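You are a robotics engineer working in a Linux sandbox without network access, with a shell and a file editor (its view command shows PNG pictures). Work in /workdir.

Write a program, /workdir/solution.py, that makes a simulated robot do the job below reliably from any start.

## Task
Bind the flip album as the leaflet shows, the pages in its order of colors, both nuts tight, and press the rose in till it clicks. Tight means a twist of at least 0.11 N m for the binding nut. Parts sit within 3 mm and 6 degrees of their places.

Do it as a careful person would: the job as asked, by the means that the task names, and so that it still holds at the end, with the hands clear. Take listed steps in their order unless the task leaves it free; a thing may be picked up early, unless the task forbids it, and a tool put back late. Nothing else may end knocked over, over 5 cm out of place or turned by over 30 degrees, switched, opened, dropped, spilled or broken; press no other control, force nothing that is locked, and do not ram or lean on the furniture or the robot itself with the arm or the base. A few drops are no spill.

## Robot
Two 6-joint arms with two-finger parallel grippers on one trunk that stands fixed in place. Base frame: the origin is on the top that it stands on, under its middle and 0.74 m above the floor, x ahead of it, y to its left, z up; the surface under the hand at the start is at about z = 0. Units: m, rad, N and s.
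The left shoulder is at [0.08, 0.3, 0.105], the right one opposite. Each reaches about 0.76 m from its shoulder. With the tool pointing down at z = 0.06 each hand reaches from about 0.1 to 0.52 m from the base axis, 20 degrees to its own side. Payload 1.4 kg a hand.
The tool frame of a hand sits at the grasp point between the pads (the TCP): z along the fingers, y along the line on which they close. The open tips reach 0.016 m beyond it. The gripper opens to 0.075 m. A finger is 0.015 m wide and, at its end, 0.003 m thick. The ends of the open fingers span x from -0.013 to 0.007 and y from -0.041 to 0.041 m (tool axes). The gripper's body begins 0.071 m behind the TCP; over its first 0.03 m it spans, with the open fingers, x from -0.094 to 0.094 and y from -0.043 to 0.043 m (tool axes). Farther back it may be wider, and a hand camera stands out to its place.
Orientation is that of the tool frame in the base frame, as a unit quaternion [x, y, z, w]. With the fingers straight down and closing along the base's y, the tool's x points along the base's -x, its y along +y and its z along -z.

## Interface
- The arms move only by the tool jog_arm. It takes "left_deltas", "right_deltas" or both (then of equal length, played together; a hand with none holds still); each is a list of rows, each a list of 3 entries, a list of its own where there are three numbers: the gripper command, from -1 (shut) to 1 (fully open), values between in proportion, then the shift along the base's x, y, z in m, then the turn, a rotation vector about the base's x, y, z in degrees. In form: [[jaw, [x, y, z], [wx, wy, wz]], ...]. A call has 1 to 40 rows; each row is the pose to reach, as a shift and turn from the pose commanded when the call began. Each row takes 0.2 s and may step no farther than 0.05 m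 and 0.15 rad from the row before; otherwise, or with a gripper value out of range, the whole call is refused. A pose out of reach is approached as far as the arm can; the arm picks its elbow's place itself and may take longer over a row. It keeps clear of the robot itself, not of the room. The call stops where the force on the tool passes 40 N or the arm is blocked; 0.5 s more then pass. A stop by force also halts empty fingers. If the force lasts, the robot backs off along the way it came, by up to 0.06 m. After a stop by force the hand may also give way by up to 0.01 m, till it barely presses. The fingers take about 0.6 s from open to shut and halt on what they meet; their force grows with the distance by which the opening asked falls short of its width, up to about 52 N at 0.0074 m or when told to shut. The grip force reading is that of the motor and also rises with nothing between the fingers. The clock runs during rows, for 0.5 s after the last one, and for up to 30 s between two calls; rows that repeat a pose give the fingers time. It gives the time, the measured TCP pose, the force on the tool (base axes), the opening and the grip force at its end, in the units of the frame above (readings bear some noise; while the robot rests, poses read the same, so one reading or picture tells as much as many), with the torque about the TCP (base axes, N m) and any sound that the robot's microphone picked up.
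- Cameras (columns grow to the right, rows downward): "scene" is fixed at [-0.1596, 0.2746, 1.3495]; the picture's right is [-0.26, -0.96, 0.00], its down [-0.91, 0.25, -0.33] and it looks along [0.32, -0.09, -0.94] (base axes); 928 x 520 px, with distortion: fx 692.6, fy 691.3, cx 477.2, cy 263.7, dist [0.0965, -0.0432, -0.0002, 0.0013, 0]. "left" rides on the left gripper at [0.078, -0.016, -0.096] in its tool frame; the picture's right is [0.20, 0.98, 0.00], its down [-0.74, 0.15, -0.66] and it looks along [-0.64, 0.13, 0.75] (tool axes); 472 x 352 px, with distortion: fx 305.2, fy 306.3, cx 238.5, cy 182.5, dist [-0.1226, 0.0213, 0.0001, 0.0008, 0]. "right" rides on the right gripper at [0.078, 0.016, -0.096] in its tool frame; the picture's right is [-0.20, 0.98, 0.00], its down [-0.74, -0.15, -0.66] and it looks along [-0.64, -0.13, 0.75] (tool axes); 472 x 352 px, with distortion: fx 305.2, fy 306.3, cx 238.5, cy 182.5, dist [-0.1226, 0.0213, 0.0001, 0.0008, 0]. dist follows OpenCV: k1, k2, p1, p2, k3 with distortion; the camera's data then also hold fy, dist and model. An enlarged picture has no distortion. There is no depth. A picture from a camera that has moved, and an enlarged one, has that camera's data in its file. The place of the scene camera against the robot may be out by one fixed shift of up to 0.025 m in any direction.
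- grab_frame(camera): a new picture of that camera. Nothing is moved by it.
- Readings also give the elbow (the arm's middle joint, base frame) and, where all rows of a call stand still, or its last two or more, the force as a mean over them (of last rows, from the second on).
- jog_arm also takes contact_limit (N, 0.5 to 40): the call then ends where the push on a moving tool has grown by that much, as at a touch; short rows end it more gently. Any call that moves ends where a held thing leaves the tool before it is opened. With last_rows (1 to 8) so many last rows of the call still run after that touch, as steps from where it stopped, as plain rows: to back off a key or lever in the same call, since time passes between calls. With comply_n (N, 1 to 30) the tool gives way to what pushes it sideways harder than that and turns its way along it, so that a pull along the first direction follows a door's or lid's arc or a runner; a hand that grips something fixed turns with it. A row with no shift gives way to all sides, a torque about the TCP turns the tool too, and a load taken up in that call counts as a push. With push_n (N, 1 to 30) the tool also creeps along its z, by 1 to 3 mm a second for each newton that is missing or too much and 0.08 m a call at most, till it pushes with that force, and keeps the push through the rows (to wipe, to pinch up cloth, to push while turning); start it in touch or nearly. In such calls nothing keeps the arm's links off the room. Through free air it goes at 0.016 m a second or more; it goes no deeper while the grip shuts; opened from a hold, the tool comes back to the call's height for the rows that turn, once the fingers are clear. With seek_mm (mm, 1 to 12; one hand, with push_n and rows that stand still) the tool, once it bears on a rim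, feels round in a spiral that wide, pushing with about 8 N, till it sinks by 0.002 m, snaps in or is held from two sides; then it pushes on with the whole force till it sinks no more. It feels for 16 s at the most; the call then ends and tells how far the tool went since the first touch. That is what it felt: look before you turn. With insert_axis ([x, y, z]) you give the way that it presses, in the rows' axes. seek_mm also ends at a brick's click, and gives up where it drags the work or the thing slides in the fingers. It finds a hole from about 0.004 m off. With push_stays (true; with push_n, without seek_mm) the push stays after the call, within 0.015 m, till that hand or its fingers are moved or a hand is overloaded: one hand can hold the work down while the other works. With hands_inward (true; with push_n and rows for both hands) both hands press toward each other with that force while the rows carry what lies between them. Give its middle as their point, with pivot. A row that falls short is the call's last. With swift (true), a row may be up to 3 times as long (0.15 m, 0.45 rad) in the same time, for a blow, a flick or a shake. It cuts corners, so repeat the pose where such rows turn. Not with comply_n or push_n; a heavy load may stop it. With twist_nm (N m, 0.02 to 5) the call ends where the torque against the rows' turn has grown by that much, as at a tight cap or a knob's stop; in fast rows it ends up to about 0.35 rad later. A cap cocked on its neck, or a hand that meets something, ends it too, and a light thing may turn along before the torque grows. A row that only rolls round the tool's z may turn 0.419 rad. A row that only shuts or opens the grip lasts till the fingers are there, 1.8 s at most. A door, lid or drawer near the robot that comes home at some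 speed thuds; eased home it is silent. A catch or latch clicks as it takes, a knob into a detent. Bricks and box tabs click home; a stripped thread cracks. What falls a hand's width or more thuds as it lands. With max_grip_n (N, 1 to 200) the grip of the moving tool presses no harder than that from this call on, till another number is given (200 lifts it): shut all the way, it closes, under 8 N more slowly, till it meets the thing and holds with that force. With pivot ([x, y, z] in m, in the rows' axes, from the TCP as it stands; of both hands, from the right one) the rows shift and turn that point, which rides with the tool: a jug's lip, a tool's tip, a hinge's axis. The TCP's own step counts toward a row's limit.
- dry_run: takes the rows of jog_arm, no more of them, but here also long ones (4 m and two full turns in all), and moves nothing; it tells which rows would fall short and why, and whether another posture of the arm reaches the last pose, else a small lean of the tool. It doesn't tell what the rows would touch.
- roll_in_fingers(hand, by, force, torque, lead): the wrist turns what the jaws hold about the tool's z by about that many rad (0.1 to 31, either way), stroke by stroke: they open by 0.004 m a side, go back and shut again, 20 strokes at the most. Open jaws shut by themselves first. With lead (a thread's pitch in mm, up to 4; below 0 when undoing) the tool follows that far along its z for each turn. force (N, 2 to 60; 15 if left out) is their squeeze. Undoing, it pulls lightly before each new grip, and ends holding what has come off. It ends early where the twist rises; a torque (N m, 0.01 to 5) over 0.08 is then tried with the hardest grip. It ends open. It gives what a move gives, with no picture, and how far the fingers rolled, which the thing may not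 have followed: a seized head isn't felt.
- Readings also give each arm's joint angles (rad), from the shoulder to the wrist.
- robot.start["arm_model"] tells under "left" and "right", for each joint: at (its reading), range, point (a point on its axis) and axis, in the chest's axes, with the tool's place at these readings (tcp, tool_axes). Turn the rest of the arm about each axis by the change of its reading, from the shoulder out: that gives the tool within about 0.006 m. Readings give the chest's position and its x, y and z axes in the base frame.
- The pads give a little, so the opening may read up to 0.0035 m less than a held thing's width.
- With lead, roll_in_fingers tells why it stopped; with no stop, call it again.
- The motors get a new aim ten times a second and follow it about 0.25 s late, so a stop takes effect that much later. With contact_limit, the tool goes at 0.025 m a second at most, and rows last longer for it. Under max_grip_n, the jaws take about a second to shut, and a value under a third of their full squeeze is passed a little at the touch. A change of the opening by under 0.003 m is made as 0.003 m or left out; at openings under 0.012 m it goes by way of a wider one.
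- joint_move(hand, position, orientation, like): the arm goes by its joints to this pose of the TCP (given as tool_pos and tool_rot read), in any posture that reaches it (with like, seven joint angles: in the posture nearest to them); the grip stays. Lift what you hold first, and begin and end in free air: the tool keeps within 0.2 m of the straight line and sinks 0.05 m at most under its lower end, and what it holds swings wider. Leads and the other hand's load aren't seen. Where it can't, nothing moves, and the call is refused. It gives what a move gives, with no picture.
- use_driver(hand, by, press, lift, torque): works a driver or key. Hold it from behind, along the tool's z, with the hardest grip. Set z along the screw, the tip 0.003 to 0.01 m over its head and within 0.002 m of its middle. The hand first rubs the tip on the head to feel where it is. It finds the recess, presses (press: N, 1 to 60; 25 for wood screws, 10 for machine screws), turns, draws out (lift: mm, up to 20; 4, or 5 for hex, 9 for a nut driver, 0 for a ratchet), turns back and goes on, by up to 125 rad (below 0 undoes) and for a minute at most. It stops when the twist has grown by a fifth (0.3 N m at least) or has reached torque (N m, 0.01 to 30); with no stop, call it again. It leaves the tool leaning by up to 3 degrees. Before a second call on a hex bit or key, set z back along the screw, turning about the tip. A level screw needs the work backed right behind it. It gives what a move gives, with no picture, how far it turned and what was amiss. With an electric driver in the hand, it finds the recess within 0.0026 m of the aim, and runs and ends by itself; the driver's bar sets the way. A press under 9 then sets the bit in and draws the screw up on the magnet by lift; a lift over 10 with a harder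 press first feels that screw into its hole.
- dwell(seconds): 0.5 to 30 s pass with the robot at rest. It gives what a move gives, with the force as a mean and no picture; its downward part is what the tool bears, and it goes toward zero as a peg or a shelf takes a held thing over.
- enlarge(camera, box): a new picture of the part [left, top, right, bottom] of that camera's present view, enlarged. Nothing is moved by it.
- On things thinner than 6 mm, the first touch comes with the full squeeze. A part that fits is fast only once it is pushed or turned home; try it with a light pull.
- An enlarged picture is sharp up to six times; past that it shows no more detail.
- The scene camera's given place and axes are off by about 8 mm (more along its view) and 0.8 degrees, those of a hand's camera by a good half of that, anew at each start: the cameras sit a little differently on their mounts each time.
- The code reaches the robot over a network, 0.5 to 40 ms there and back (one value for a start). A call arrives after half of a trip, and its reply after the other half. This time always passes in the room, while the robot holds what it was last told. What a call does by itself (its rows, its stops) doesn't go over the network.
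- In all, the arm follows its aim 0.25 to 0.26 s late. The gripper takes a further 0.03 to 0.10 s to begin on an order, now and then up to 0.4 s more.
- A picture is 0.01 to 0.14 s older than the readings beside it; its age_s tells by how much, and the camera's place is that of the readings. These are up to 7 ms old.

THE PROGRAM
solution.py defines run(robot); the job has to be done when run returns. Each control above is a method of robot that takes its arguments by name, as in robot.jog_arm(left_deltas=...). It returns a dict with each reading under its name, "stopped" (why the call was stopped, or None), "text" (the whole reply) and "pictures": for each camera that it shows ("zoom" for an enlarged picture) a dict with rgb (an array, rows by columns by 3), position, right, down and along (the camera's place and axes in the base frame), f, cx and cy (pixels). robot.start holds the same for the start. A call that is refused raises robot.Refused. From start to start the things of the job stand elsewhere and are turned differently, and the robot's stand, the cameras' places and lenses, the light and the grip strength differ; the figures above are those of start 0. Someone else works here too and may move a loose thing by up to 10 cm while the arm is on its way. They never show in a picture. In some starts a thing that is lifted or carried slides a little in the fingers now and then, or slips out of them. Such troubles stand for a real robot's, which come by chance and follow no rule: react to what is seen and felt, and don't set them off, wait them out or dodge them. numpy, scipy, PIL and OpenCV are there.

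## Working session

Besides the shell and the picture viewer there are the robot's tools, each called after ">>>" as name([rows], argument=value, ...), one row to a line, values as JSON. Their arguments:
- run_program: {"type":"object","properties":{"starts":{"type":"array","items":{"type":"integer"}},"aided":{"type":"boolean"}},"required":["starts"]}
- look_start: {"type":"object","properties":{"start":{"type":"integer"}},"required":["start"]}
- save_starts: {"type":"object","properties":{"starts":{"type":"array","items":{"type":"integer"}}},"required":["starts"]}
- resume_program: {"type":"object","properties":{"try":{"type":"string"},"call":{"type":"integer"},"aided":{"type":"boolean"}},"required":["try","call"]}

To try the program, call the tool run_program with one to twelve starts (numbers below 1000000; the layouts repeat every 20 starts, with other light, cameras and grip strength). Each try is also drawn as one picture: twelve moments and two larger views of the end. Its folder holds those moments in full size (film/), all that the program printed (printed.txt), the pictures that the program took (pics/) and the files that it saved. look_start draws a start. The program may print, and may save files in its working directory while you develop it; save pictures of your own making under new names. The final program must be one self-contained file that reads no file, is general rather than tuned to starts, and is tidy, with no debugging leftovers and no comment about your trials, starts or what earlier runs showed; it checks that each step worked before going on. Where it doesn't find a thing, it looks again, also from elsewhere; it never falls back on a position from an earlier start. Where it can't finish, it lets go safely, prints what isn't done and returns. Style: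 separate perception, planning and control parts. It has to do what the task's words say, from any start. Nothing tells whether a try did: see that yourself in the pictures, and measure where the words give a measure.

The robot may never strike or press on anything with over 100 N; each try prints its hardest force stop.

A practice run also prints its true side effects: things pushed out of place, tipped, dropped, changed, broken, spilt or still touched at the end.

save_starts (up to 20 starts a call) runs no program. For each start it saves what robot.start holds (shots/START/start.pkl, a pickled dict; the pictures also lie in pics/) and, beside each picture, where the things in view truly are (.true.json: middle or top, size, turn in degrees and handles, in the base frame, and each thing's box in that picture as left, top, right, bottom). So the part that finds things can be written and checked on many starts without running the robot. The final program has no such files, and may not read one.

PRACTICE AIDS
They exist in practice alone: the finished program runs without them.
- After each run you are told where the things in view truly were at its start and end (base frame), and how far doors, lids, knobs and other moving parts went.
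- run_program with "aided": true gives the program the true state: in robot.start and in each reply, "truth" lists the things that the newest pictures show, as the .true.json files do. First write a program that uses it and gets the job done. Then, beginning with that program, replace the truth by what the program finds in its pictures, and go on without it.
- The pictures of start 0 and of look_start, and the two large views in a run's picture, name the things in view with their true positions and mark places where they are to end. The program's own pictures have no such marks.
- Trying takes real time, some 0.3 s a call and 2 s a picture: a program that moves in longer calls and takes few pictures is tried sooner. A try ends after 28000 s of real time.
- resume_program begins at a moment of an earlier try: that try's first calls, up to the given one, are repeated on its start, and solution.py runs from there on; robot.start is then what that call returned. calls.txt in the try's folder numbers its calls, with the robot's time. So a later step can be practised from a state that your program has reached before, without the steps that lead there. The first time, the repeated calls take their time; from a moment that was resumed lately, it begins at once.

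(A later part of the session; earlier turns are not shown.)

View /workdir/runs/073_start200/film.png

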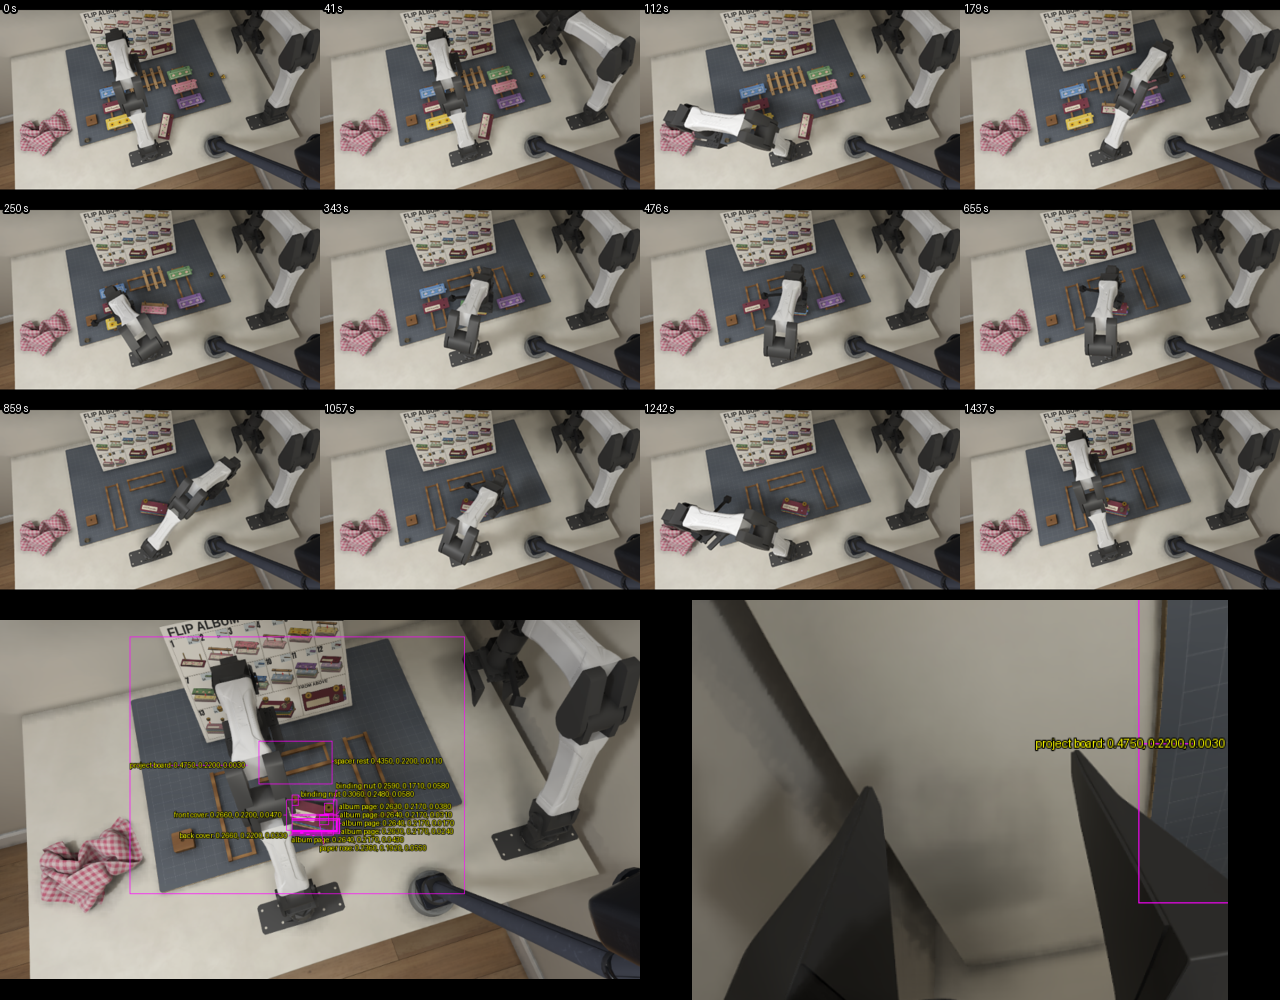

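```bash
cd /workdir && ls runs/073_start200/pics | tail -8; ls runs/073_start200/pics | wc -l; ls shots | head -50; python3 - <<'E'
import glob,cv2,numpy as np
ims=[]
for s in range(200,212):
    f=sorted(glob.glob('runs/073_start%d/pics/*left.png'%s),key=lambda p:int(p.split('/')[-1].split('_')[0]))
    im=cv2.imread(f[-1]);cv2.putText(im,str(s),(5,25),0,0.8,(0,255,255),2);ims.append(im)
cv2.imwrite('v/a.png',np.vstack([np.hstack(ims[i:i+4]) for i in (0,4,8)]))
E
```

```text
978_zoom.json
978_zoom.png
989_left.json
989_left.png
990_zoom.json
990_zoom.png
999_left.json
999_left.png
456
0
1
10
11
12
13
14
15
16
17
18
19
2
3
4
5
6
7
8
9
```

View /workdir/v/a.png

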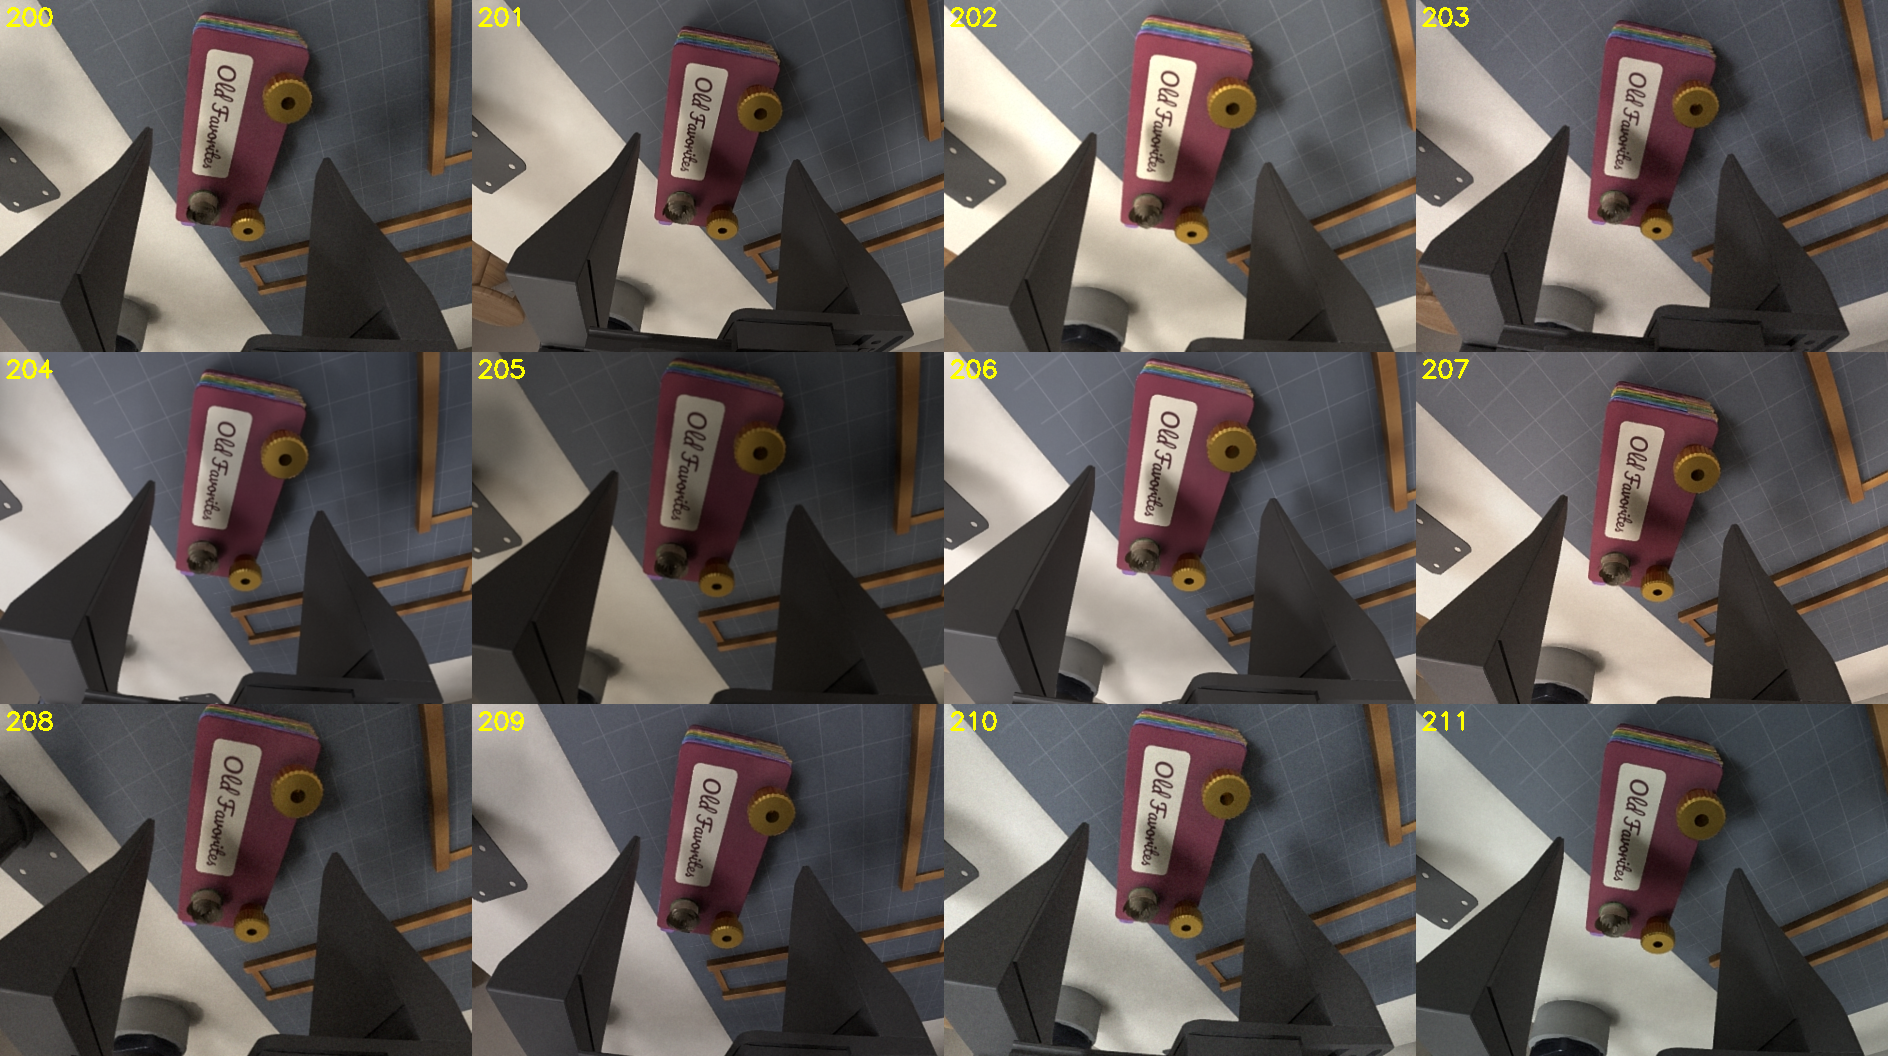

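```bash
cd /workdir && python3 - <<'E'
import glob,cv2,numpy as np
ims=[]
for s in range(200,212):
    f=sorted(glob.glob('runs/073_start%d/film/*.png'%s))
    best=None
    # frame where the leaflet is least hidden: pick by white-ish count in the top middle
    for p in f:
        im=cv2.imread(p);c=im[0:230,200:640]
        hsv=cv2.cvtColor(c,cv2.COLOR_BGR2HSV);sc=(hsv[...,1]>90).sum()
        if p.split('/')[-1][:2] in('08','09','10','07','06') and (best is None or sc>best[0]): best=(sc,c)
    c=best[1].copy();cv2.putText(c,str(s),(5,25),0,0.8,(0,255,255),2);ims.append(c)
cv2.imwrite('v/a.png',np.vstack([np.hstack(ims[i:i+4]) for i in (0,4,8)]))
E
grep -n "PAGE_ORDER =" -B3 -A6 src/b_parts.py; ls v | head -40; ls old pics | head -30
```

```text
8-HOLE_Y = 20 * MM
9-POST_TOP = 53 * MM
10-ROSE_HOLE = np.array([40, -10, 0]) * MM
11:PAGE_ORDER = ("pink", "yellow", "green", "blue", "purple")
12-LAYERS = [name for page in PAGE_ORDER for name in ("spacer", page)] + ["front"]
13-TAB_Y = {"pink": 16, "yellow": 7.25, "green": -1.5, "blue": -10.25, "purple": -19}
14-
15-
16-class Edges:
17-    """Groups of points on the edges of a board, each with the direction in which the board's own colour lies."""
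a.png
a120.png
a127.png
b.png
b1.png
b2.png
b3.png
b4.png
m0.png
m1.png
m2.png
m3.png
m4.png
old:
h_job.py
j_stack.py

pics:
```

View /workdir/v/a.png

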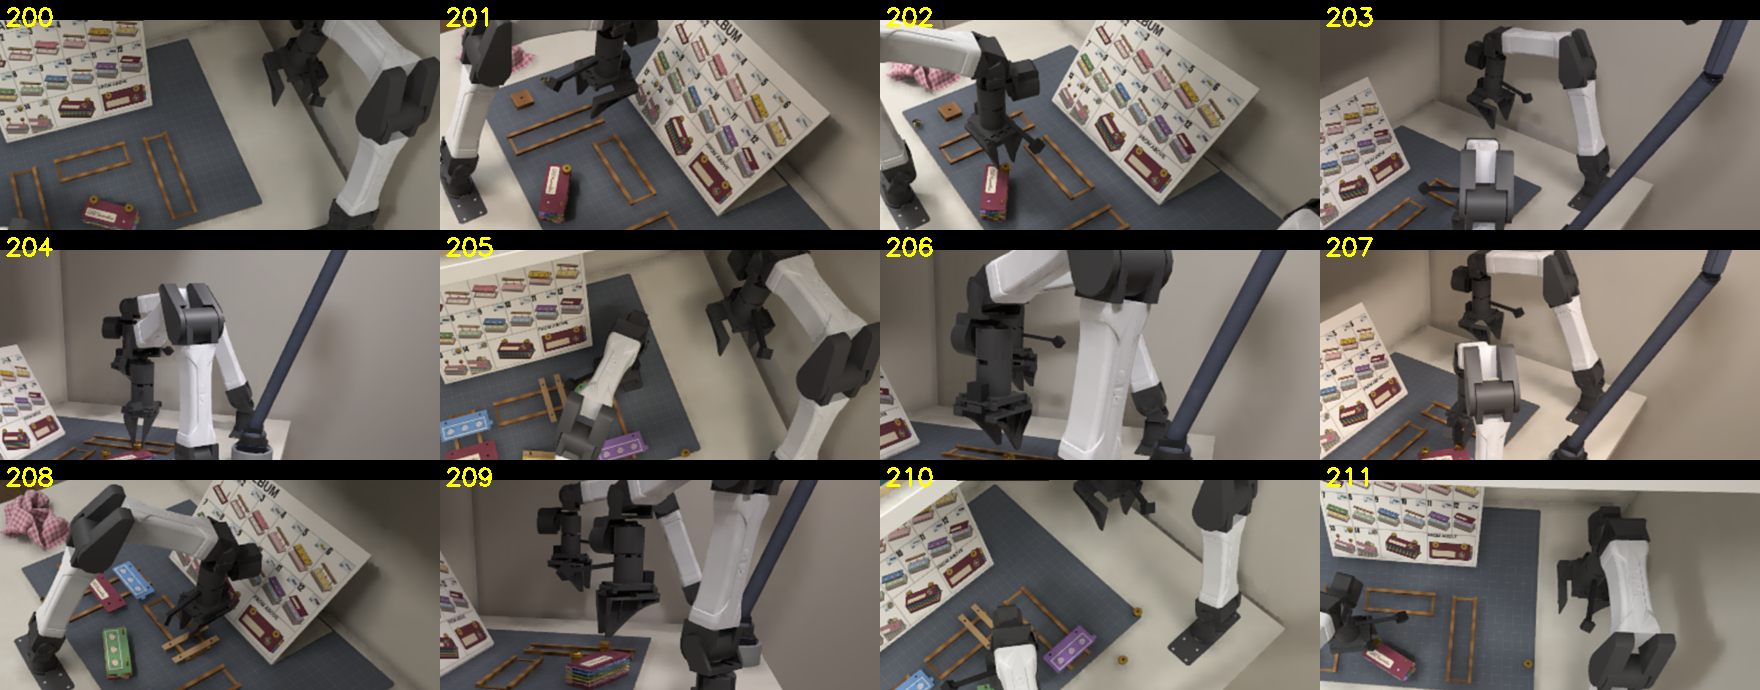

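>>> run_program(starts=[212,213,214,215,216,217,218,219,320,324,329,334], aided=false)

```text
start 212: the program ran to its end; ended at 1162 s after 872 calls; force stops 0; side effects: none; picture: runs/074_start212/film.png
truly, at the start (base frame, m): back cover middle [0.278, 0.164, 0.033], turned -72.0 degrees; spacer strip middle [0.443, 0.248, 0.017], turned -1.0 degrees; album page middle [0.342, -0.025, 0.019], turned -91.0 degrees; spacer strip middle [0.442, 0.205, 0.017], turned -1.0 degrees; album page middle [0.264, 0.347, 0.019], turned -91.0 degrees; spacer strip middle [0.441, 0.162, 0.017], turned -1.0 degrees; album page middle [0.428, -0.027, 0.019], turned -91.0 degrees; spacer strip middle [0.44, 0.119, 0.017], turned -1.0 degrees; album page middle [0.436, 0.343, 0.019], turned -91.0 degrees; spacer strip middle [0.439, 0.076, 0.017], turned -1.0 degrees; album page middle [0.256, -0.023, 0.017], turned -91.0 degrees; front cover middle [0.35, 0.349, 0.017], turned -91.0 degrees; binding nut middle [0.313, -0.169, 0.015], turned -33.0 degrees; binding nut middle [0.207, -0.183, 0.015], turned -75.0 degrees; paper rose middle [0.336, 0.432, 0.016], turned -133.0 degrees; page rest middle [0.35, 0.349, 0.011], turned -91.0 degrees
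truly, at the end (base frame, m): back cover middle [0.278, 0.165, 0.033], turned -133.0 degrees; spacer strip middle [0.293, 0.151, 0.012], turned -134.0 degrees; album page middle [0.276, 0.162, 0.017], turned -133.0 degrees; spacer strip middle [0.293, 0.151, 0.019], turned -133.0 degrees; album page middle [0.276, 0.162, 0.024], turned -133.0 degrees; spacer strip middle [0.293, 0.151, 0.026], turned -133.0 degrees; album page middle [0.275, 0.162, 0.031], turned -133.0 degrees; spacer strip middle [0.293, 0.151, 0.033], turned -134.0 degrees; album page middle [0.276, 0.162, 0.038], turned -133.0 degrees; spacer strip middle [0.293, 0.152, 0.04], turned -134.0 degrees; album page middle [0.276, 0.162, 0.043], turned -133.0 degrees; front cover middle [0.279, 0.165, 0.047], turned -133.0 degrees; binding nut middle [0.262, 0.118, 0.058], turned -170.0 degrees; binding nut middle [0.324, 0.184, 0.058], turned 153.0 degrees; paper rose middle [0.244, 0.143, 0.055], turned 127.0 degrees; page rest middle [0.35, 0.349, 0.011], turned -91.0 degrees
The album is bound, both nuts are tight and the rose has clicked in.

start 213: the program ran to its end; ended at 1276 s after 981 calls; force stops 0; side effects: none; picture: runs/074_start213/film.png
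truly, at the start (base frame, m): back cover middle [0.282, 0.216, 0.033], turned 4.0 degrees; spacer strip middle [0.435, 0.256, 0.017], turned 0.0 degrees; album page middle [0.34, -0.019, 0.019], turned -90.0 degrees; spacer strip middle [0.435, 0.213, 0.017], turned 0.0 degrees; album page middle [0.254, 0.351, 0.019], turned -90.0 degrees; spacer strip middle [0.435, 0.17, 0.017], turned 0.0 degrees; album page middle [0.426, -0.019, 0.019], turned -90.0 degrees; spacer strip middle [0.435, 0.127, 0.017], turned 0.0 degrees; album page middle [0.426, 0.351, 0.019], turned -90.0 degrees; spacer strip middle [0.435, 0.084, 0.017], turned 0.0 degrees; album page middle [0.254, -0.019, 0.017], turned -90.0 degrees; front cover middle [0.34, 0.355, 0.017], turned -90.0 degrees; binding nut middle [0.231, -0.119, 0.015], turned -79.0 degrees; binding nut middle [0.249, -0.207, 0.015], turned 144.0 degrees; page rest middle [0.34, 0.355, 0.011], turned -90.0 degrees; spacer rest middle [0.435, 0.17, 0.011], turned -90.0 degrees
truly, at the end (base frame, m): back cover middle [0.277, 0.168, 0.033], turned -130.0 degrees; spacer strip middle [0.292, 0.155, 0.012], turned -129.0 degrees; album page middle [0.274, 0.165, 0.017], turned -129.0 degrees; spacer strip middle [0.293, 0.155, 0.019], turned -129.0 degrees; album page middle [0.274, 0.165, 0.024], turned -129.0 degrees; spacer strip middle [0.293, 0.155, 0.026], turned -130.0 degrees; album page middle [0.274, 0.165, 0.031], turned -129.0 degrees; spacer strip middle [0.292, 0.155, 0.033], turned -129.0 degrees; album page middle [0.274, 0.165, 0.038], turned -129.0 degrees; spacer strip middle [0.292, 0.156, 0.04], turned -130.0 degrees; album page middle [0.275, 0.165, 0.043], turned -129.0 degrees; front cover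 middle [0.278, 0.168, 0.047], turned -129.0 degrees; binding nut middle [0.321, 0.19, 0.058], turned 147.0 degrees; binding nut middle [0.264, 0.12, 0.058], turned 3.0 degrees; paper rose middle [0.244, 0.143, 0.055], turned 87.0 degrees; page rest middle [0.34, 0.355, 0.011], turned -90.0 degrees
The album is bound, both nuts are tight and the rose has clicked in.

start 214: the program ran to its end; ended at 1148 s after 945 calls; force stops 0; side effects: none; picture: runs/074_start214/film.png
truly, at the start (base frame, m): back cover middle [0.134, 0.131, 0.027], turned 106.0 degrees; spacer strip middle [0.435, 0.156, 0.017], turned 0.0 degrees; album page middle [0.34, -0.119, 0.019], turned -90.0 degrees; spacer strip middle [0.435, 0.113, 0.017], turned 0.0 degrees; album page middle [0.254, 0.251, 0.019], turned -90.0 degrees; spacer strip middle [0.435, 0.07, 0.017], turned 0.0 degrees; album page middle [0.426, -0.119, 0.019], turned -90.0 degrees; spacer strip middle [0.435, 0.027, 0.017], turned 0.0 degrees; album page middle [0.426, 0.251, 0.019], turned -90.0 degrees; spacer strip middle [0.435, -0.016, 0.017], turned 0.0 degrees; album page middle [0.254, -0.119, 0.017], turned -90.0 degrees; front cover middle [0.34, 0.255, 0.017], turned -90.0 degrees; binding nut middle [0.182, -0.182, 0.009], turned -157.0 degrees; binding nut middle [0.515, -0.34, 0.011], turned -168.0 degrees; paper rose middle [0.336, 0.399, 0.016], turned -123.0 degrees; page rest middle [0.34, 0.255, 0.011], turned -90.0 degrees
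truly, at the end (base frame, m): back cover middle [0.271, 0.07, 0.033], turned -137.0 degrees; spacer strip middle [0.285, 0.055, 0.012], turned -137.0 degrees; album page middle [0.268, 0.067, 0.017], turned -137.0 degrees; spacer strip middle [0.285, 0.055, 0.019], turned -137.0 degrees; album page middle [0.268, 0.067, 0.024], turned -137.0 degrees; spacer strip middle [0.285, 0.055, 0.026], turned -137.0 degrees; album page middle [0.268, 0.068, 0.031], turned -137.0 degrees; spacer strip middle [0.285, 0.056, 0.033], turned -137.0 degrees; album page middle [0.268, 0.068, 0.038], turned -137.0 degrees; spacer strip middle [0.285, 0.056, 0.04], turned -137.0 degrees; album page middle [0.269, 0.068, 0.043], turned -137.0 degrees; front cover middle [0.271, 0.071, 0.047], turned -137.0 degrees; binding nut middle [0.318, 0.086, 0.058], turned 40.0 degrees; binding nut middle [0.591, -0.37, 0.011], turned -88.0 degrees; paper rose middle [0.336, 0.399, 0.016], turned -123.0 degrees; page rest middle [0.34, 0.255, 0.011], turned -90.0 degrees
Stopped: no way to take hold of the nut. Not done: tighten a nut, press the rose in.

start 215: the program ran to its end; ended at 1144 s after 842 calls; force stops 0; side effects: none; picture: runs/074_start215/film.png
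truly, at the start (base frame, m): back cover middle [0.222, 0.134, 0.033], turned 149.0 degrees; spacer strip middle [0.39, 0.207, 0.017], turned 1.0 degrees; album page middle [0.299, -0.07, 0.019], turned -89.0 degrees; spacer strip middle [0.39, 0.164, 0.017], turned 1.0 degrees; album page middle [0.207, 0.299, 0.019], turned -89.0 degrees; spacer strip middle [0.391, 0.121, 0.017], turned 1.0 degrees; album page middle [0.385, -0.069, 0.019], turned -89.0 degrees; spacer strip middle [0.392, 0.078, 0.017], turned 1.0 degrees; album page middle [0.379, 0.301, 0.019], turned -89.0 degrees; spacer strip middle [0.392, 0.035, 0.017], turned 1.0 degrees; album page middle [0.213, -0.071, 0.017], turned -89.0 degrees; front cover middle [0.293, 0.304, 0.017], turned -89.0 degrees; binding nut middle [0.337, -0.177, 0.015], turned 13.0 degrees; paper rose middle [0.303, 0.418, 0.016], turned 142.0 degrees; page rest middle [0.293, 0.304, 0.011], turned -89.0 degrees; spacer rest middle [0.391, 0.121, 0.011], turned -89.0 degrees
truly, at the end (base frame, m): back cover middle [0.22, 0.123, 0.033], turned -146.0 degrees; album page middle [0.218, 0.121, 0.017], turned -145.0 degrees; spacer strip middle [0.232, 0.106, 0.019], turned -145.0 degrees; album page middle [0.217, 0.121, 0.024], turned -145.0 degrees; spacer strip middle [0.232, 0.107, 0.026], turned -145.0 degrees; album page middle [0.218, 0.121, 0.031], turned -146.0 degrees; spacer strip middle [0.232, 0.107, 0.033], turned -145.0 degrees; album page middle [0.218, 0.121, 0.038], turned -146.0 degrees; spacer strip middle [0.232, 0.107, 0.04], turned -146.0 degrees; album page middle [0.218, 0.121, 0.043], turned -145.0 degrees; front cover middle [0.221, 0.124, 0.047], turned -145.0 degrees; binding nut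 middle [0.195, 0.081, 0.058], turned -134.0 degrees; binding nut middle [0.269, 0.132, 0.058], turned -82.0 degrees; paper rose middle [0.182, 0.109, 0.055], turned -32.0 degrees; page rest middle [0.293, 0.304, 0.011], turned -89.0 degrees; spacer rest middle [0.391, 0.121, 0.011], turned -89.0 degrees
The album is bound, both nuts are tight and the rose has clicked in.

start 216: the program ran to its end; ended at 1156 s after 857 calls; force stops 0; side effects: none; picture: runs/074_start216/film.png
truly, at the start (base frame, m): back cover middle [0.262, 0.189, 0.033], turned -143.0 degrees; spacer strip middle [0.435, 0.256, 0.017], turned 0.0 degrees; album page middle [0.34, -0.019, 0.019], turned -90.0 degrees; spacer strip middle [0.435, 0.213, 0.017], turned 0.0 degrees; album page middle [0.254, 0.351, 0.019], turned -90.0 degrees; spacer strip middle [0.435, 0.17, 0.017], turned 0.0 degrees; album page middle [0.426, -0.019, 0.019], turned -90.0 degrees; spacer strip middle [0.435, 0.127, 0.017], turned 0.0 degrees; album page middle [0.426, 0.351, 0.019], turned -90.0 degrees; spacer strip middle [0.435, 0.084, 0.017], turned 0.0 degrees; album page middle [0.254, -0.019, 0.017], turned -90.0 degrees; front cover middle [0.34, 0.355, 0.017], turned -90.0 degrees; binding nut middle [0.283, -0.182, 0.015], turned -130.0 degrees; binding nut middle [0.354, -0.193, 0.015], turned 125.0 degrees; paper rose middle [0.48, 0.43, 0.016], turned 75.0 degrees; page rest middle [0.34, 0.355, 0.011], turned -90.0 degrees
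truly, at the end (base frame, m): back cover middle [0.264, 0.172, 0.033], turned -134.0 degrees; spacer strip middle [0.279, 0.158, 0.012], turned -134.0 degrees; album page middle [0.261, 0.169, 0.017], turned -134.0 degrees; spacer strip middle [0.279, 0.157, 0.019], turned -134.0 degrees; album page middle [0.262, 0.169, 0.024], turned -133.0 degrees; spacer strip middle [0.279, 0.157, 0.026], turned -134.0 degrees; album page middle [0.261, 0.169, 0.031], turned -134.0 degrees; spacer strip middle [0.279, 0.158, 0.033], turned -134.0 degrees; album page middle [0.262, 0.169, 0.038], turned -134.0 degrees; spacer strip middle [0.279, 0.158, 0.04], turned -133.0 degrees; album page middle [0.261, 0.169, 0.043], turned -133.0 degrees; front cover middle [0.264, 0.172, 0.047], turned -133.0 degrees; binding nut middle [0.309, 0.19, 0.058], turned 116.0 degrees; binding nut middle [0.247, 0.125, 0.058], turned -3.0 degrees; paper rose middle [0.229, 0.15, 0.055], turned -121.0 degrees; page rest middle [0.34, 0.355, 0.011], turned -90.0 degrees
The album is bound, both nuts are tight and the rose has clicked in.

start 217: the program ran to its end; ended at 1150 s after 897 calls; force stops 0; side effects: none; picture: runs/074_start217/film.png
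truly, at the start (base frame, m): back cover middle [0.252, 0.233, 0.033], turned 12.0 degrees; spacer strip middle [0.441, 0.311, 0.017], turned 1.0 degrees; album page middle [0.348, 0.035, 0.019], turned -89.0 degrees; spacer strip middle [0.441, 0.268, 0.017], turned 1.0 degrees; album page middle [0.259, 0.405, 0.019], turned -89.0 degrees; spacer strip middle [0.442, 0.225, 0.017], turned 1.0 degrees; album page middle [0.434, 0.036, 0.019], turned -89.0 degrees; spacer strip middle [0.442, 0.182, 0.017], turned 1.0 degrees; album page middle [0.431, 0.406, 0.019], turned -89.0 degrees; spacer strip middle [0.442, 0.139, 0.017], turned 1.0 degrees; album page middle [0.262, 0.035, 0.017], turned -89.0 degrees; front cover middle [0.345, 0.409, 0.017], turned -89.0 degrees; binding nut middle [0.423, -0.174, 0.009], turned 105.0 degrees; binding nut middle [0.241, -0.129, 0.015], turned -78.0 degrees; paper rose middle [0.239, 0.565, 0.016], turned -29.0 degrees; spacer rest middle [0.442, 0.225, 0.011], turned -89.0 degrees
truly, at the end (base frame, m): back cover middle [0.28, 0.223, 0.033], turned -117.0 degrees; spacer strip middle [0.298, 0.214, 0.012], turned -117.0 degrees; album page middle [0.278, 0.22, 0.017], turned -117.0 degrees; spacer strip middle [0.298, 0.214, 0.019], turned -117.0 degrees; album page middle [0.278, 0.22, 0.024], turned -117.0 degrees; spacer strip middle [0.298, 0.214, 0.026], turned -116.0 degrees; album page middle [0.278, 0.22, 0.031], turned -117.0 degrees; spacer strip middle [0.298, 0.214, 0.033], turned -117.0 degrees; album page middle [0.278, 0.22, 0.038], turned -117.0 degrees; spacer strip middle [0.298, 0.215, 0.04], turned -117.0 degrees; album page middle [0.278, 0.22, 0.043], turned -117.0 degrees; front cover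 middle [0.28, 0.224, 0.047], turned -117.0 degrees; binding nut middle [0.277, 0.174, 0.058], turned -1.0 degrees; binding nut middle [0.318, 0.254, 0.058], turned 151.0 degrees; paper rose middle [0.253, 0.193, 0.055], turned 154.0 degrees; spacer rest middle [0.442, 0.225, 0.011], turned -89.0 degrees
The album is bound, both nuts are tight and the rose has clicked in.

start 218: the program ran to its end; ended at 1184 s after 1241 calls; force stops 0; side effects: none; picture: runs/074_start218/film.png
truly, at the start (base frame, m): back cover middle [0.193, 0.064, 0.033], turned -11.0 degrees; spacer strip middle [0.385, 0.206, 0.017], turned 0.0 degrees; album page middle [0.29, -0.069, 0.019], turned -90.0 degrees; spacer strip middle [0.385, 0.163, 0.017], turned 0.0 degrees; album page middle [0.204, 0.301, 0.019], turned -90.0 degrees; spacer strip middle [0.385, 0.12, 0.017], turned 0.0 degrees; album page middle [0.376, -0.069, 0.019], turned -90.0 degrees; spacer strip middle [0.385, 0.077, 0.017], turned 0.0 degrees; album page middle [0.376, 0.301, 0.019], turned -90.0 degrees; spacer strip middle [0.385, 0.034, 0.017], turned 0.0 degrees; album page middle [0.204, -0.069, 0.017], turned -90.0 degrees; front cover middle [0.29, 0.305, 0.017], turned -90.0 degrees; binding nut middle [0.088, -0.106, 0.009], turned -121.0 degrees; binding nut middle [0.402, -0.269, 0.015], turned -54.0 degrees; page rest middle [0.29, 0.305, 0.011], turned -90.0 degrees; spacer rest middle [0.385, 0.12, 0.011], turned -90.0 degrees
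truly, at the end (base frame, m): back cover middle [0.21, 0.133, 0.033], turned -143.0 degrees; album page middle [0.207, 0.131, 0.017], turned -143.0 degrees; spacer strip middle [0.223, 0.117, 0.019], turned -143.0 degrees; album page middle [0.207, 0.131, 0.024], turned -143.0 degrees; spacer strip middle [0.223, 0.117, 0.026], turned -143.0 degrees; album page middle [0.208, 0.13, 0.031], turned -143.0 degrees; spacer strip middle [0.222, 0.118, 0.033], turned -143.0 degrees; album page middle [0.207, 0.131, 0.038], turned -143.0 degrees; spacer strip middle [0.223, 0.118, 0.04], turned -143.0 degrees; album page middle [0.208, 0.131, 0.043], turned -143.0 degrees; front cover middle [0.211, 0.134, 0.047], turned -143.0 degrees; binding nut middle [0.258, 0.144, 0.058], turned -106.0 degrees; binding nut middle [0.187, 0.09, 0.058], turned 179.0 degrees; paper rose middle [0.173, 0.118, 0.055], turned 7.0 degrees; page rest middle [0.29, 0.305, 0.011], turned -90.0 degrees; spacer rest middle [0.385, 0.12, 0.011], turned -90.0 degrees
The album is bound, both nuts are tight and the rose has clicked in.

start 219: the program ran to its end; ended at 1509 s after 1158 calls; force stops 0; side effects: none; picture: runs/074_start219/film.png
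truly, at the start (base frame, m): back cover middle [0.259, 0.071, 0.033], turned -64.0 degrees; spacer strip middle [0.432, 0.158, 0.017], turned -1.0 degrees; album page middle [0.332, -0.115, 0.019], turned -91.0 degrees; spacer strip middle [0.431, 0.115, 0.017], turned -1.0 degrees; album page middle [0.252, 0.256, 0.019], turned -91.0 degrees; spacer strip middle [0.43, 0.072, 0.017], turned -1.0 degrees; album page middle [0.418, -0.116, 0.019], turned -91.0 degrees; spacer strip middle [0.43, 0.029, 0.017], turned -1.0 degrees; album page middle [0.424, 0.254, 0.019], turned -91.0 degrees; spacer strip middle [0.429, -0.014, 0.017], turned -1.0 degrees; album page middle [0.246, -0.114, 0.017], turned -91.0 degrees; front cover middle [0.338, 0.259, 0.017], turned -91.0 degrees; binding nut middle [0.376, -0.261, 0.015], turned 9.0 degrees; binding nut middle [0.213, -0.282, 0.015], turned 14.0 degrees; page rest middle [0.338, 0.259, 0.011], turned -91.0 degrees; rose holder middle [0.3, 0.389, 0.013], turned -91.0 degrees
truly, at the end (base frame, m): back cover middle [0.258, 0.078, 0.033], turned -149.0 degrees; album page middle [0.256, 0.076, 0.017], turned -149.0 degrees; spacer strip middle [0.269, 0.06, 0.019], turned -149.0 degrees; album page middle [0.255, 0.076, 0.024], turned -149.0 degrees; spacer strip middle [0.269, 0.06, 0.026], turned -149.0 degrees; album page middle [0.255, 0.076, 0.031], turned -149.0 degrees; spacer strip middle [0.269, 0.06, 0.033], turned -149.0 degrees; album page middle [0.256, 0.076, 0.038], turned -150.0 degrees; spacer strip middle [0.269, 0.061, 0.04], turned -149.0 degrees; album page middle [0.255, 0.076, 0.043], turned -149.0 degrees; front cover middle [0.259, 0.078, 0.047], turned -149.0 degrees; binding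 nut middle [0.23, 0.038, 0.058], turned -111.0 degrees; binding nut middle [0.307, 0.084, 0.058], turned -70.0 degrees; paper rose middle [0.219, 0.066, 0.055], turned 143.0 degrees; page rest middle [0.338, 0.259, 0.011], turned -91.0 degrees; page rest middle [0.333, -0.111, 0.011], turned -91.0 degrees
The album is bound, both nuts are tight and the rose has clicked in.

start 320: the program ran to its end; ended at 1294 s after 1008 calls; force stops 0; side effects: none; picture: runs/074_start320/film.png
truly, at the start (base frame, m): back cover middle [0.164, 0.191, 0.031], turned 152.0 degrees; spacer strip middle [0.435, 0.306, 0.017], turned 0.0 degrees; album page middle [0.34, 0.031, 0.019], turned -90.0 degrees; spacer strip middle [0.435, 0.263, 0.017], turned 0.0 degrees; album page middle [0.254, 0.401, 0.019], turned -90.0 degrees; spacer strip middle [0.435, 0.22, 0.017], turned 0.0 degrees; album page middle [0.426, 0.031, 0.019], turned -90.0 degrees; spacer strip middle [0.435, 0.177, 0.017], turned 0.0 degrees; album page middle [0.426, 0.401, 0.019], turned -90.0 degrees; spacer strip middle [0.435, 0.134, 0.017], turned 0.0 degrees; album page middle [0.254, 0.031, 0.017], turned -90.0 degrees; front cover middle [0.34, 0.405, 0.017], turned -90.0 degrees; binding nut middle [0.365, -0.126, 0.015], turned -45.0 degrees; binding nut middle [0.336, -0.183, 0.01], turned 19.0 degrees; paper rose middle [0.207, 0.57, 0.016], turned 97.0 degrees; spacer rest middle [0.435, 0.22, 0.011], turned -90.0 degrees
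truly, at the end (base frame, m): back cover middle [0.27, 0.223, 0.033], turned -123.0 degrees; spacer strip middle [0.287, 0.212, 0.012], turned -123.0 degrees; album page middle [0.268, 0.22, 0.017], turned -123.0 degrees; spacer strip middle [0.287, 0.212, 0.019], turned -123.0 degrees; album page middle [0.268, 0.22, 0.024], turned -123.0 degrees; spacer strip middle [0.287, 0.212, 0.026], turned -123.0 degrees; album page middle [0.268, 0.22, 0.031], turned -123.0 degrees; spacer strip middle [0.287, 0.212, 0.033], turned -123.0 degrees; album page middle [0.267, 0.22, 0.038], turned -123.0 degrees; spacer strip middle [0.287, 0.213, 0.04], turned -123.0 degrees; album page middle [0.268, 0.22, 0.043], turned -123.0 degrees; front cover middle [0.27, 0.223, 0.047], turned -123.0 degrees; binding nut middle [0.311, 0.25, 0.058], turned 4.0 degrees; binding nut middle [0.262, 0.174, 0.058], turned 54.0 degrees; paper rose middle [0.24, 0.195, 0.055], turned -59.0 degrees; spacer rest middle [0.435, 0.22, 0.011], turned -90.0 degrees
The album is bound, both nuts are tight and the rose has clicked in.

start 324: the program ran to its end; ended at 209 s after 221 calls; force stops 0; side effects: none; picture: runs/074_start324/film.png
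truly, at the start (base frame, m): back cover middle [0.142, 0.178, 0.03], turned 19.0 degrees; spacer strip middle [0.439, 0.256, 0.017], turned -1.0 degrees; album page middle [0.339, -0.017, 0.019], turned -91.0 degrees; spacer strip middle [0.439, 0.213, 0.017], turned -1.0 degrees; album page middle [0.261, 0.355, 0.019], turned -91.0 degrees; spacer strip middle [0.438, 0.17, 0.017], turned -1.0 degrees; album page middle [0.425, -0.019, 0.019], turned -91.0 degrees; spacer strip middle [0.437, 0.127, 0.017], turned -1.0 degrees; album page middle [0.433, 0.351, 0.019], turned -91.0 degrees; spacer strip middle [0.436, 0.084, 0.017], turned -1.0 degrees; album page middle [0.253, -0.015, 0.017], turned -91.0 degrees; front cover middle [0.347, 0.357, 0.017], turned -91.0 degrees; paper rose middle [0.359, 0.364, 0.029], turned 99.0 degrees; page rest middle [0.347, 0.357, 0.011], turned -91.0 degrees; spacer rest middle [0.438, 0.17, 0.011], turned -91.0 degrees; project board middle [0.478, 0.169, 0.003], turned -91.0 degrees
truly, at the end (base frame, m): back cover middle [0.142, 0.178, 0.03], turned 19.0 degrees; spacer strip middle [0.439, 0.256, 0.017], turned -1.0 degrees; album page middle [0.339, -0.017, 0.019], turned -91.0 degrees; spacer strip middle [0.439, 0.213, 0.017], turned -1.0 degrees; album page middle [0.261, 0.355, 0.019], turned -91.0 degrees; spacer strip middle [0.438, 0.17, 0.017], turned -1.0 degrees; album page middle [0.425, -0.019, 0.019], turned -91.0 degrees; spacer strip middle [0.437, 0.127, 0.017], turned -1.0 degrees; album page middle [0.433, 0.351, 0.019], turned -91.0 degrees; spacer strip middle [0.436, 0.084, 0.017], turned -1.0 degrees; album page middle [0.253, -0.015, 0.017], turned -91.0 degrees; front cover middle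 [0.347, 0.357, 0.017], turned -91.0 degrees; paper rose middle [0.359, 0.364, 0.029], turned 99.0 degrees; page rest middle [0.347, 0.357, 0.011], turned -91.0 degrees; spacer rest middle [0.438, 0.17, 0.011], turned -91.0 degrees; project board middle [0.478, 0.169, 0.003], turned -91.0 degrees
Stopped: cannot find the back. Not done: find the parts, stack the spacer, stack the pink page, stack the spacer, stack the yellow page, stack the spacer, stack the green page, stack the spacer, stack the blue page, stack the spacer, stack the purple page, stack the front cover, tighten a nut, tighten a nut, press the rose in.

start 329: the program ran to its end; ended at 1159 s after 891 calls; force stops 0; side effects: none; picture: runs/074_start329/film.png
truly, at the start (base frame, m): back cover middle [0.265, 0.217, 0.033], turned -57.0 degrees; spacer strip middle [0.44, 0.301, 0.017], turned -1.0 degrees; spacer strip middle [0.44, 0.258, 0.017], turned -1.0 degrees; album page middle [0.26, 0.398, 0.019], turned -91.0 degrees; spacer strip middle [0.439, 0.215, 0.017], turned -1.0 degrees; album page middle [0.428, 0.026, 0.019], turned -91.0 degrees; spacer strip middle [0.439, 0.172, 0.017], turned -1.0 degrees; album page middle [0.432, 0.396, 0.019], turned -91.0 degrees; spacer strip middle [0.438, 0.129, 0.017], turned -1.0 degrees; album page middle [0.256, 0.028, 0.017], turned -91.0 degrees; front cover middle [0.346, 0.401, 0.017], turned -91.0 degrees; binding nut middle [0.1, -0.025, 0.009], turned 0.0 degrees; binding nut middle [0.284, -0.069, 0.015], turned 15.0 degrees; paper rose middle [0.323, 0.648, 0.011], turned 58.0 degrees; spacer rest middle [0.439, 0.215, 0.011], turned -91.0 degrees; page rest middle [0.346, 0.401, 0.011], turned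 -91.0 degrees
truly, at the end (base frame, m): back cover middle [0.278, 0.217, 0.033], turned -122.0 degrees; spacer strip middle [0.296, 0.207, 0.012], turned -122.0 degrees; album page middle [0.276, 0.214, 0.017], turned -122.0 degrees; spacer strip middle [0.295, 0.207, 0.019], turned -122.0 degrees; album page middle [0.276, 0.214, 0.024], turned -121.0 degrees; spacer strip middle [0.295, 0.206, 0.026], turned -122.0 degrees; album page middle [0.276, 0.214, 0.031], turned -122.0 degrees; spacer strip middle [0.295, 0.207, 0.033], turned -122.0 degrees; album page middle [0.276, 0.214, 0.038], turned -122.0 degrees; spacer strip middle [0.295, 0.207, 0.04], turned -122.0 degrees; album page middle [0.276, 0.215, 0.043], turned -122.0 degrees; front cover middle [0.278, 0.218, 0.047], turned -122.0 degrees; binding nut middle [0.319, 0.245, 0.058], turned -49.0 degrees; binding nut middle [0.271, 0.168, 0.058], turned -77.0 degrees; paper rose middle [0.249, 0.189, 0.055], turned -25.0 degrees; spacer rest middle [0.439, 0.212, 0.011], turned -91.0 degrees
The album is bound, both nuts are tight and the rose has clicked in.

start 334: the program ran to its end; ended at 1355 s after 1076 calls; force stops 0; side effects: none; picture: runs/074_start334/film.png
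truly, at the start (base frame, m): back cover middle [0.134, 0.131, 0.027], turned 106.0 degrees; spacer strip middle [0.435, 0.156, 0.017], turned 0.0 degrees; album page middle [0.34, -0.119, 0.019], turned -90.0 degrees; spacer strip middle [0.435, 0.113, 0.017], turned 0.0 degrees; album page middle [0.254, 0.251, 0.019], turned -90.0 degrees; spacer strip middle [0.435, 0.07, 0.017], turned 0.0 degrees; album page middle [0.426, -0.119, 0.019], turned -90.0 degrees; spacer strip middle [0.435, 0.027, 0.017], turned 0.0 degrees; album page middle [0.426, 0.251, 0.019], turned -90.0 degrees; spacer strip middle [0.435, -0.016, 0.017], turned 0.0 degrees; album page middle [0.254, -0.119, 0.017], turned -90.0 degrees; front cover middle [0.34, 0.255, 0.017], turned -90.0 degrees; binding nut middle [0.182, -0.182, 0.009], turned -157.0 degrees; binding nut middle [0.515, -0.34, 0.011], turned -168.0 degrees; paper rose middle [0.336, 0.399, 0.016], turned -123.0 degrees; page rest middle [0.34, 0.255, 0.011], turned -90.0 degrees
truly, at the end (base frame, m): back cover middle [0.262, 0.069, 0.033], turned -149.0 degrees; spacer strip middle [0.272, 0.051, 0.012], turned -149.0 degrees; album page middle [0.259, 0.066, 0.017], turned -149.0 degrees; spacer strip middle [0.272, 0.051, 0.019], turned -150.0 degrees; album page middle [0.258, 0.067, 0.024], turned -149.0 degrees; spacer strip middle [0.272, 0.051, 0.026], turned -150.0 degrees; album page middle [0.258, 0.067, 0.031], turned -149.0 degrees; spacer strip middle [0.272, 0.051, 0.033], turned -149.0 degrees; album page middle [0.258, 0.067, 0.038], turned -149.0 degrees; spacer strip middle [0.272, 0.052, 0.04], turned -149.0 degrees; album page middle [0.259, 0.067, 0.043], turned -149.0 degrees; front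 cover middle [0.262, 0.069, 0.047], turned -149.0 degrees; binding nut middle [0.311, 0.074, 0.058], turned 63.0 degrees; binding nut middle [0.233, 0.028, 0.058], turned 151.0 degrees; paper rose middle [0.223, 0.057, 0.055], turned 136.0 degrees; page rest middle [0.34, 0.255, 0.011], turned -90.0 degrees
The album is bound, both nuts are tight and the rose has clicked in.
```

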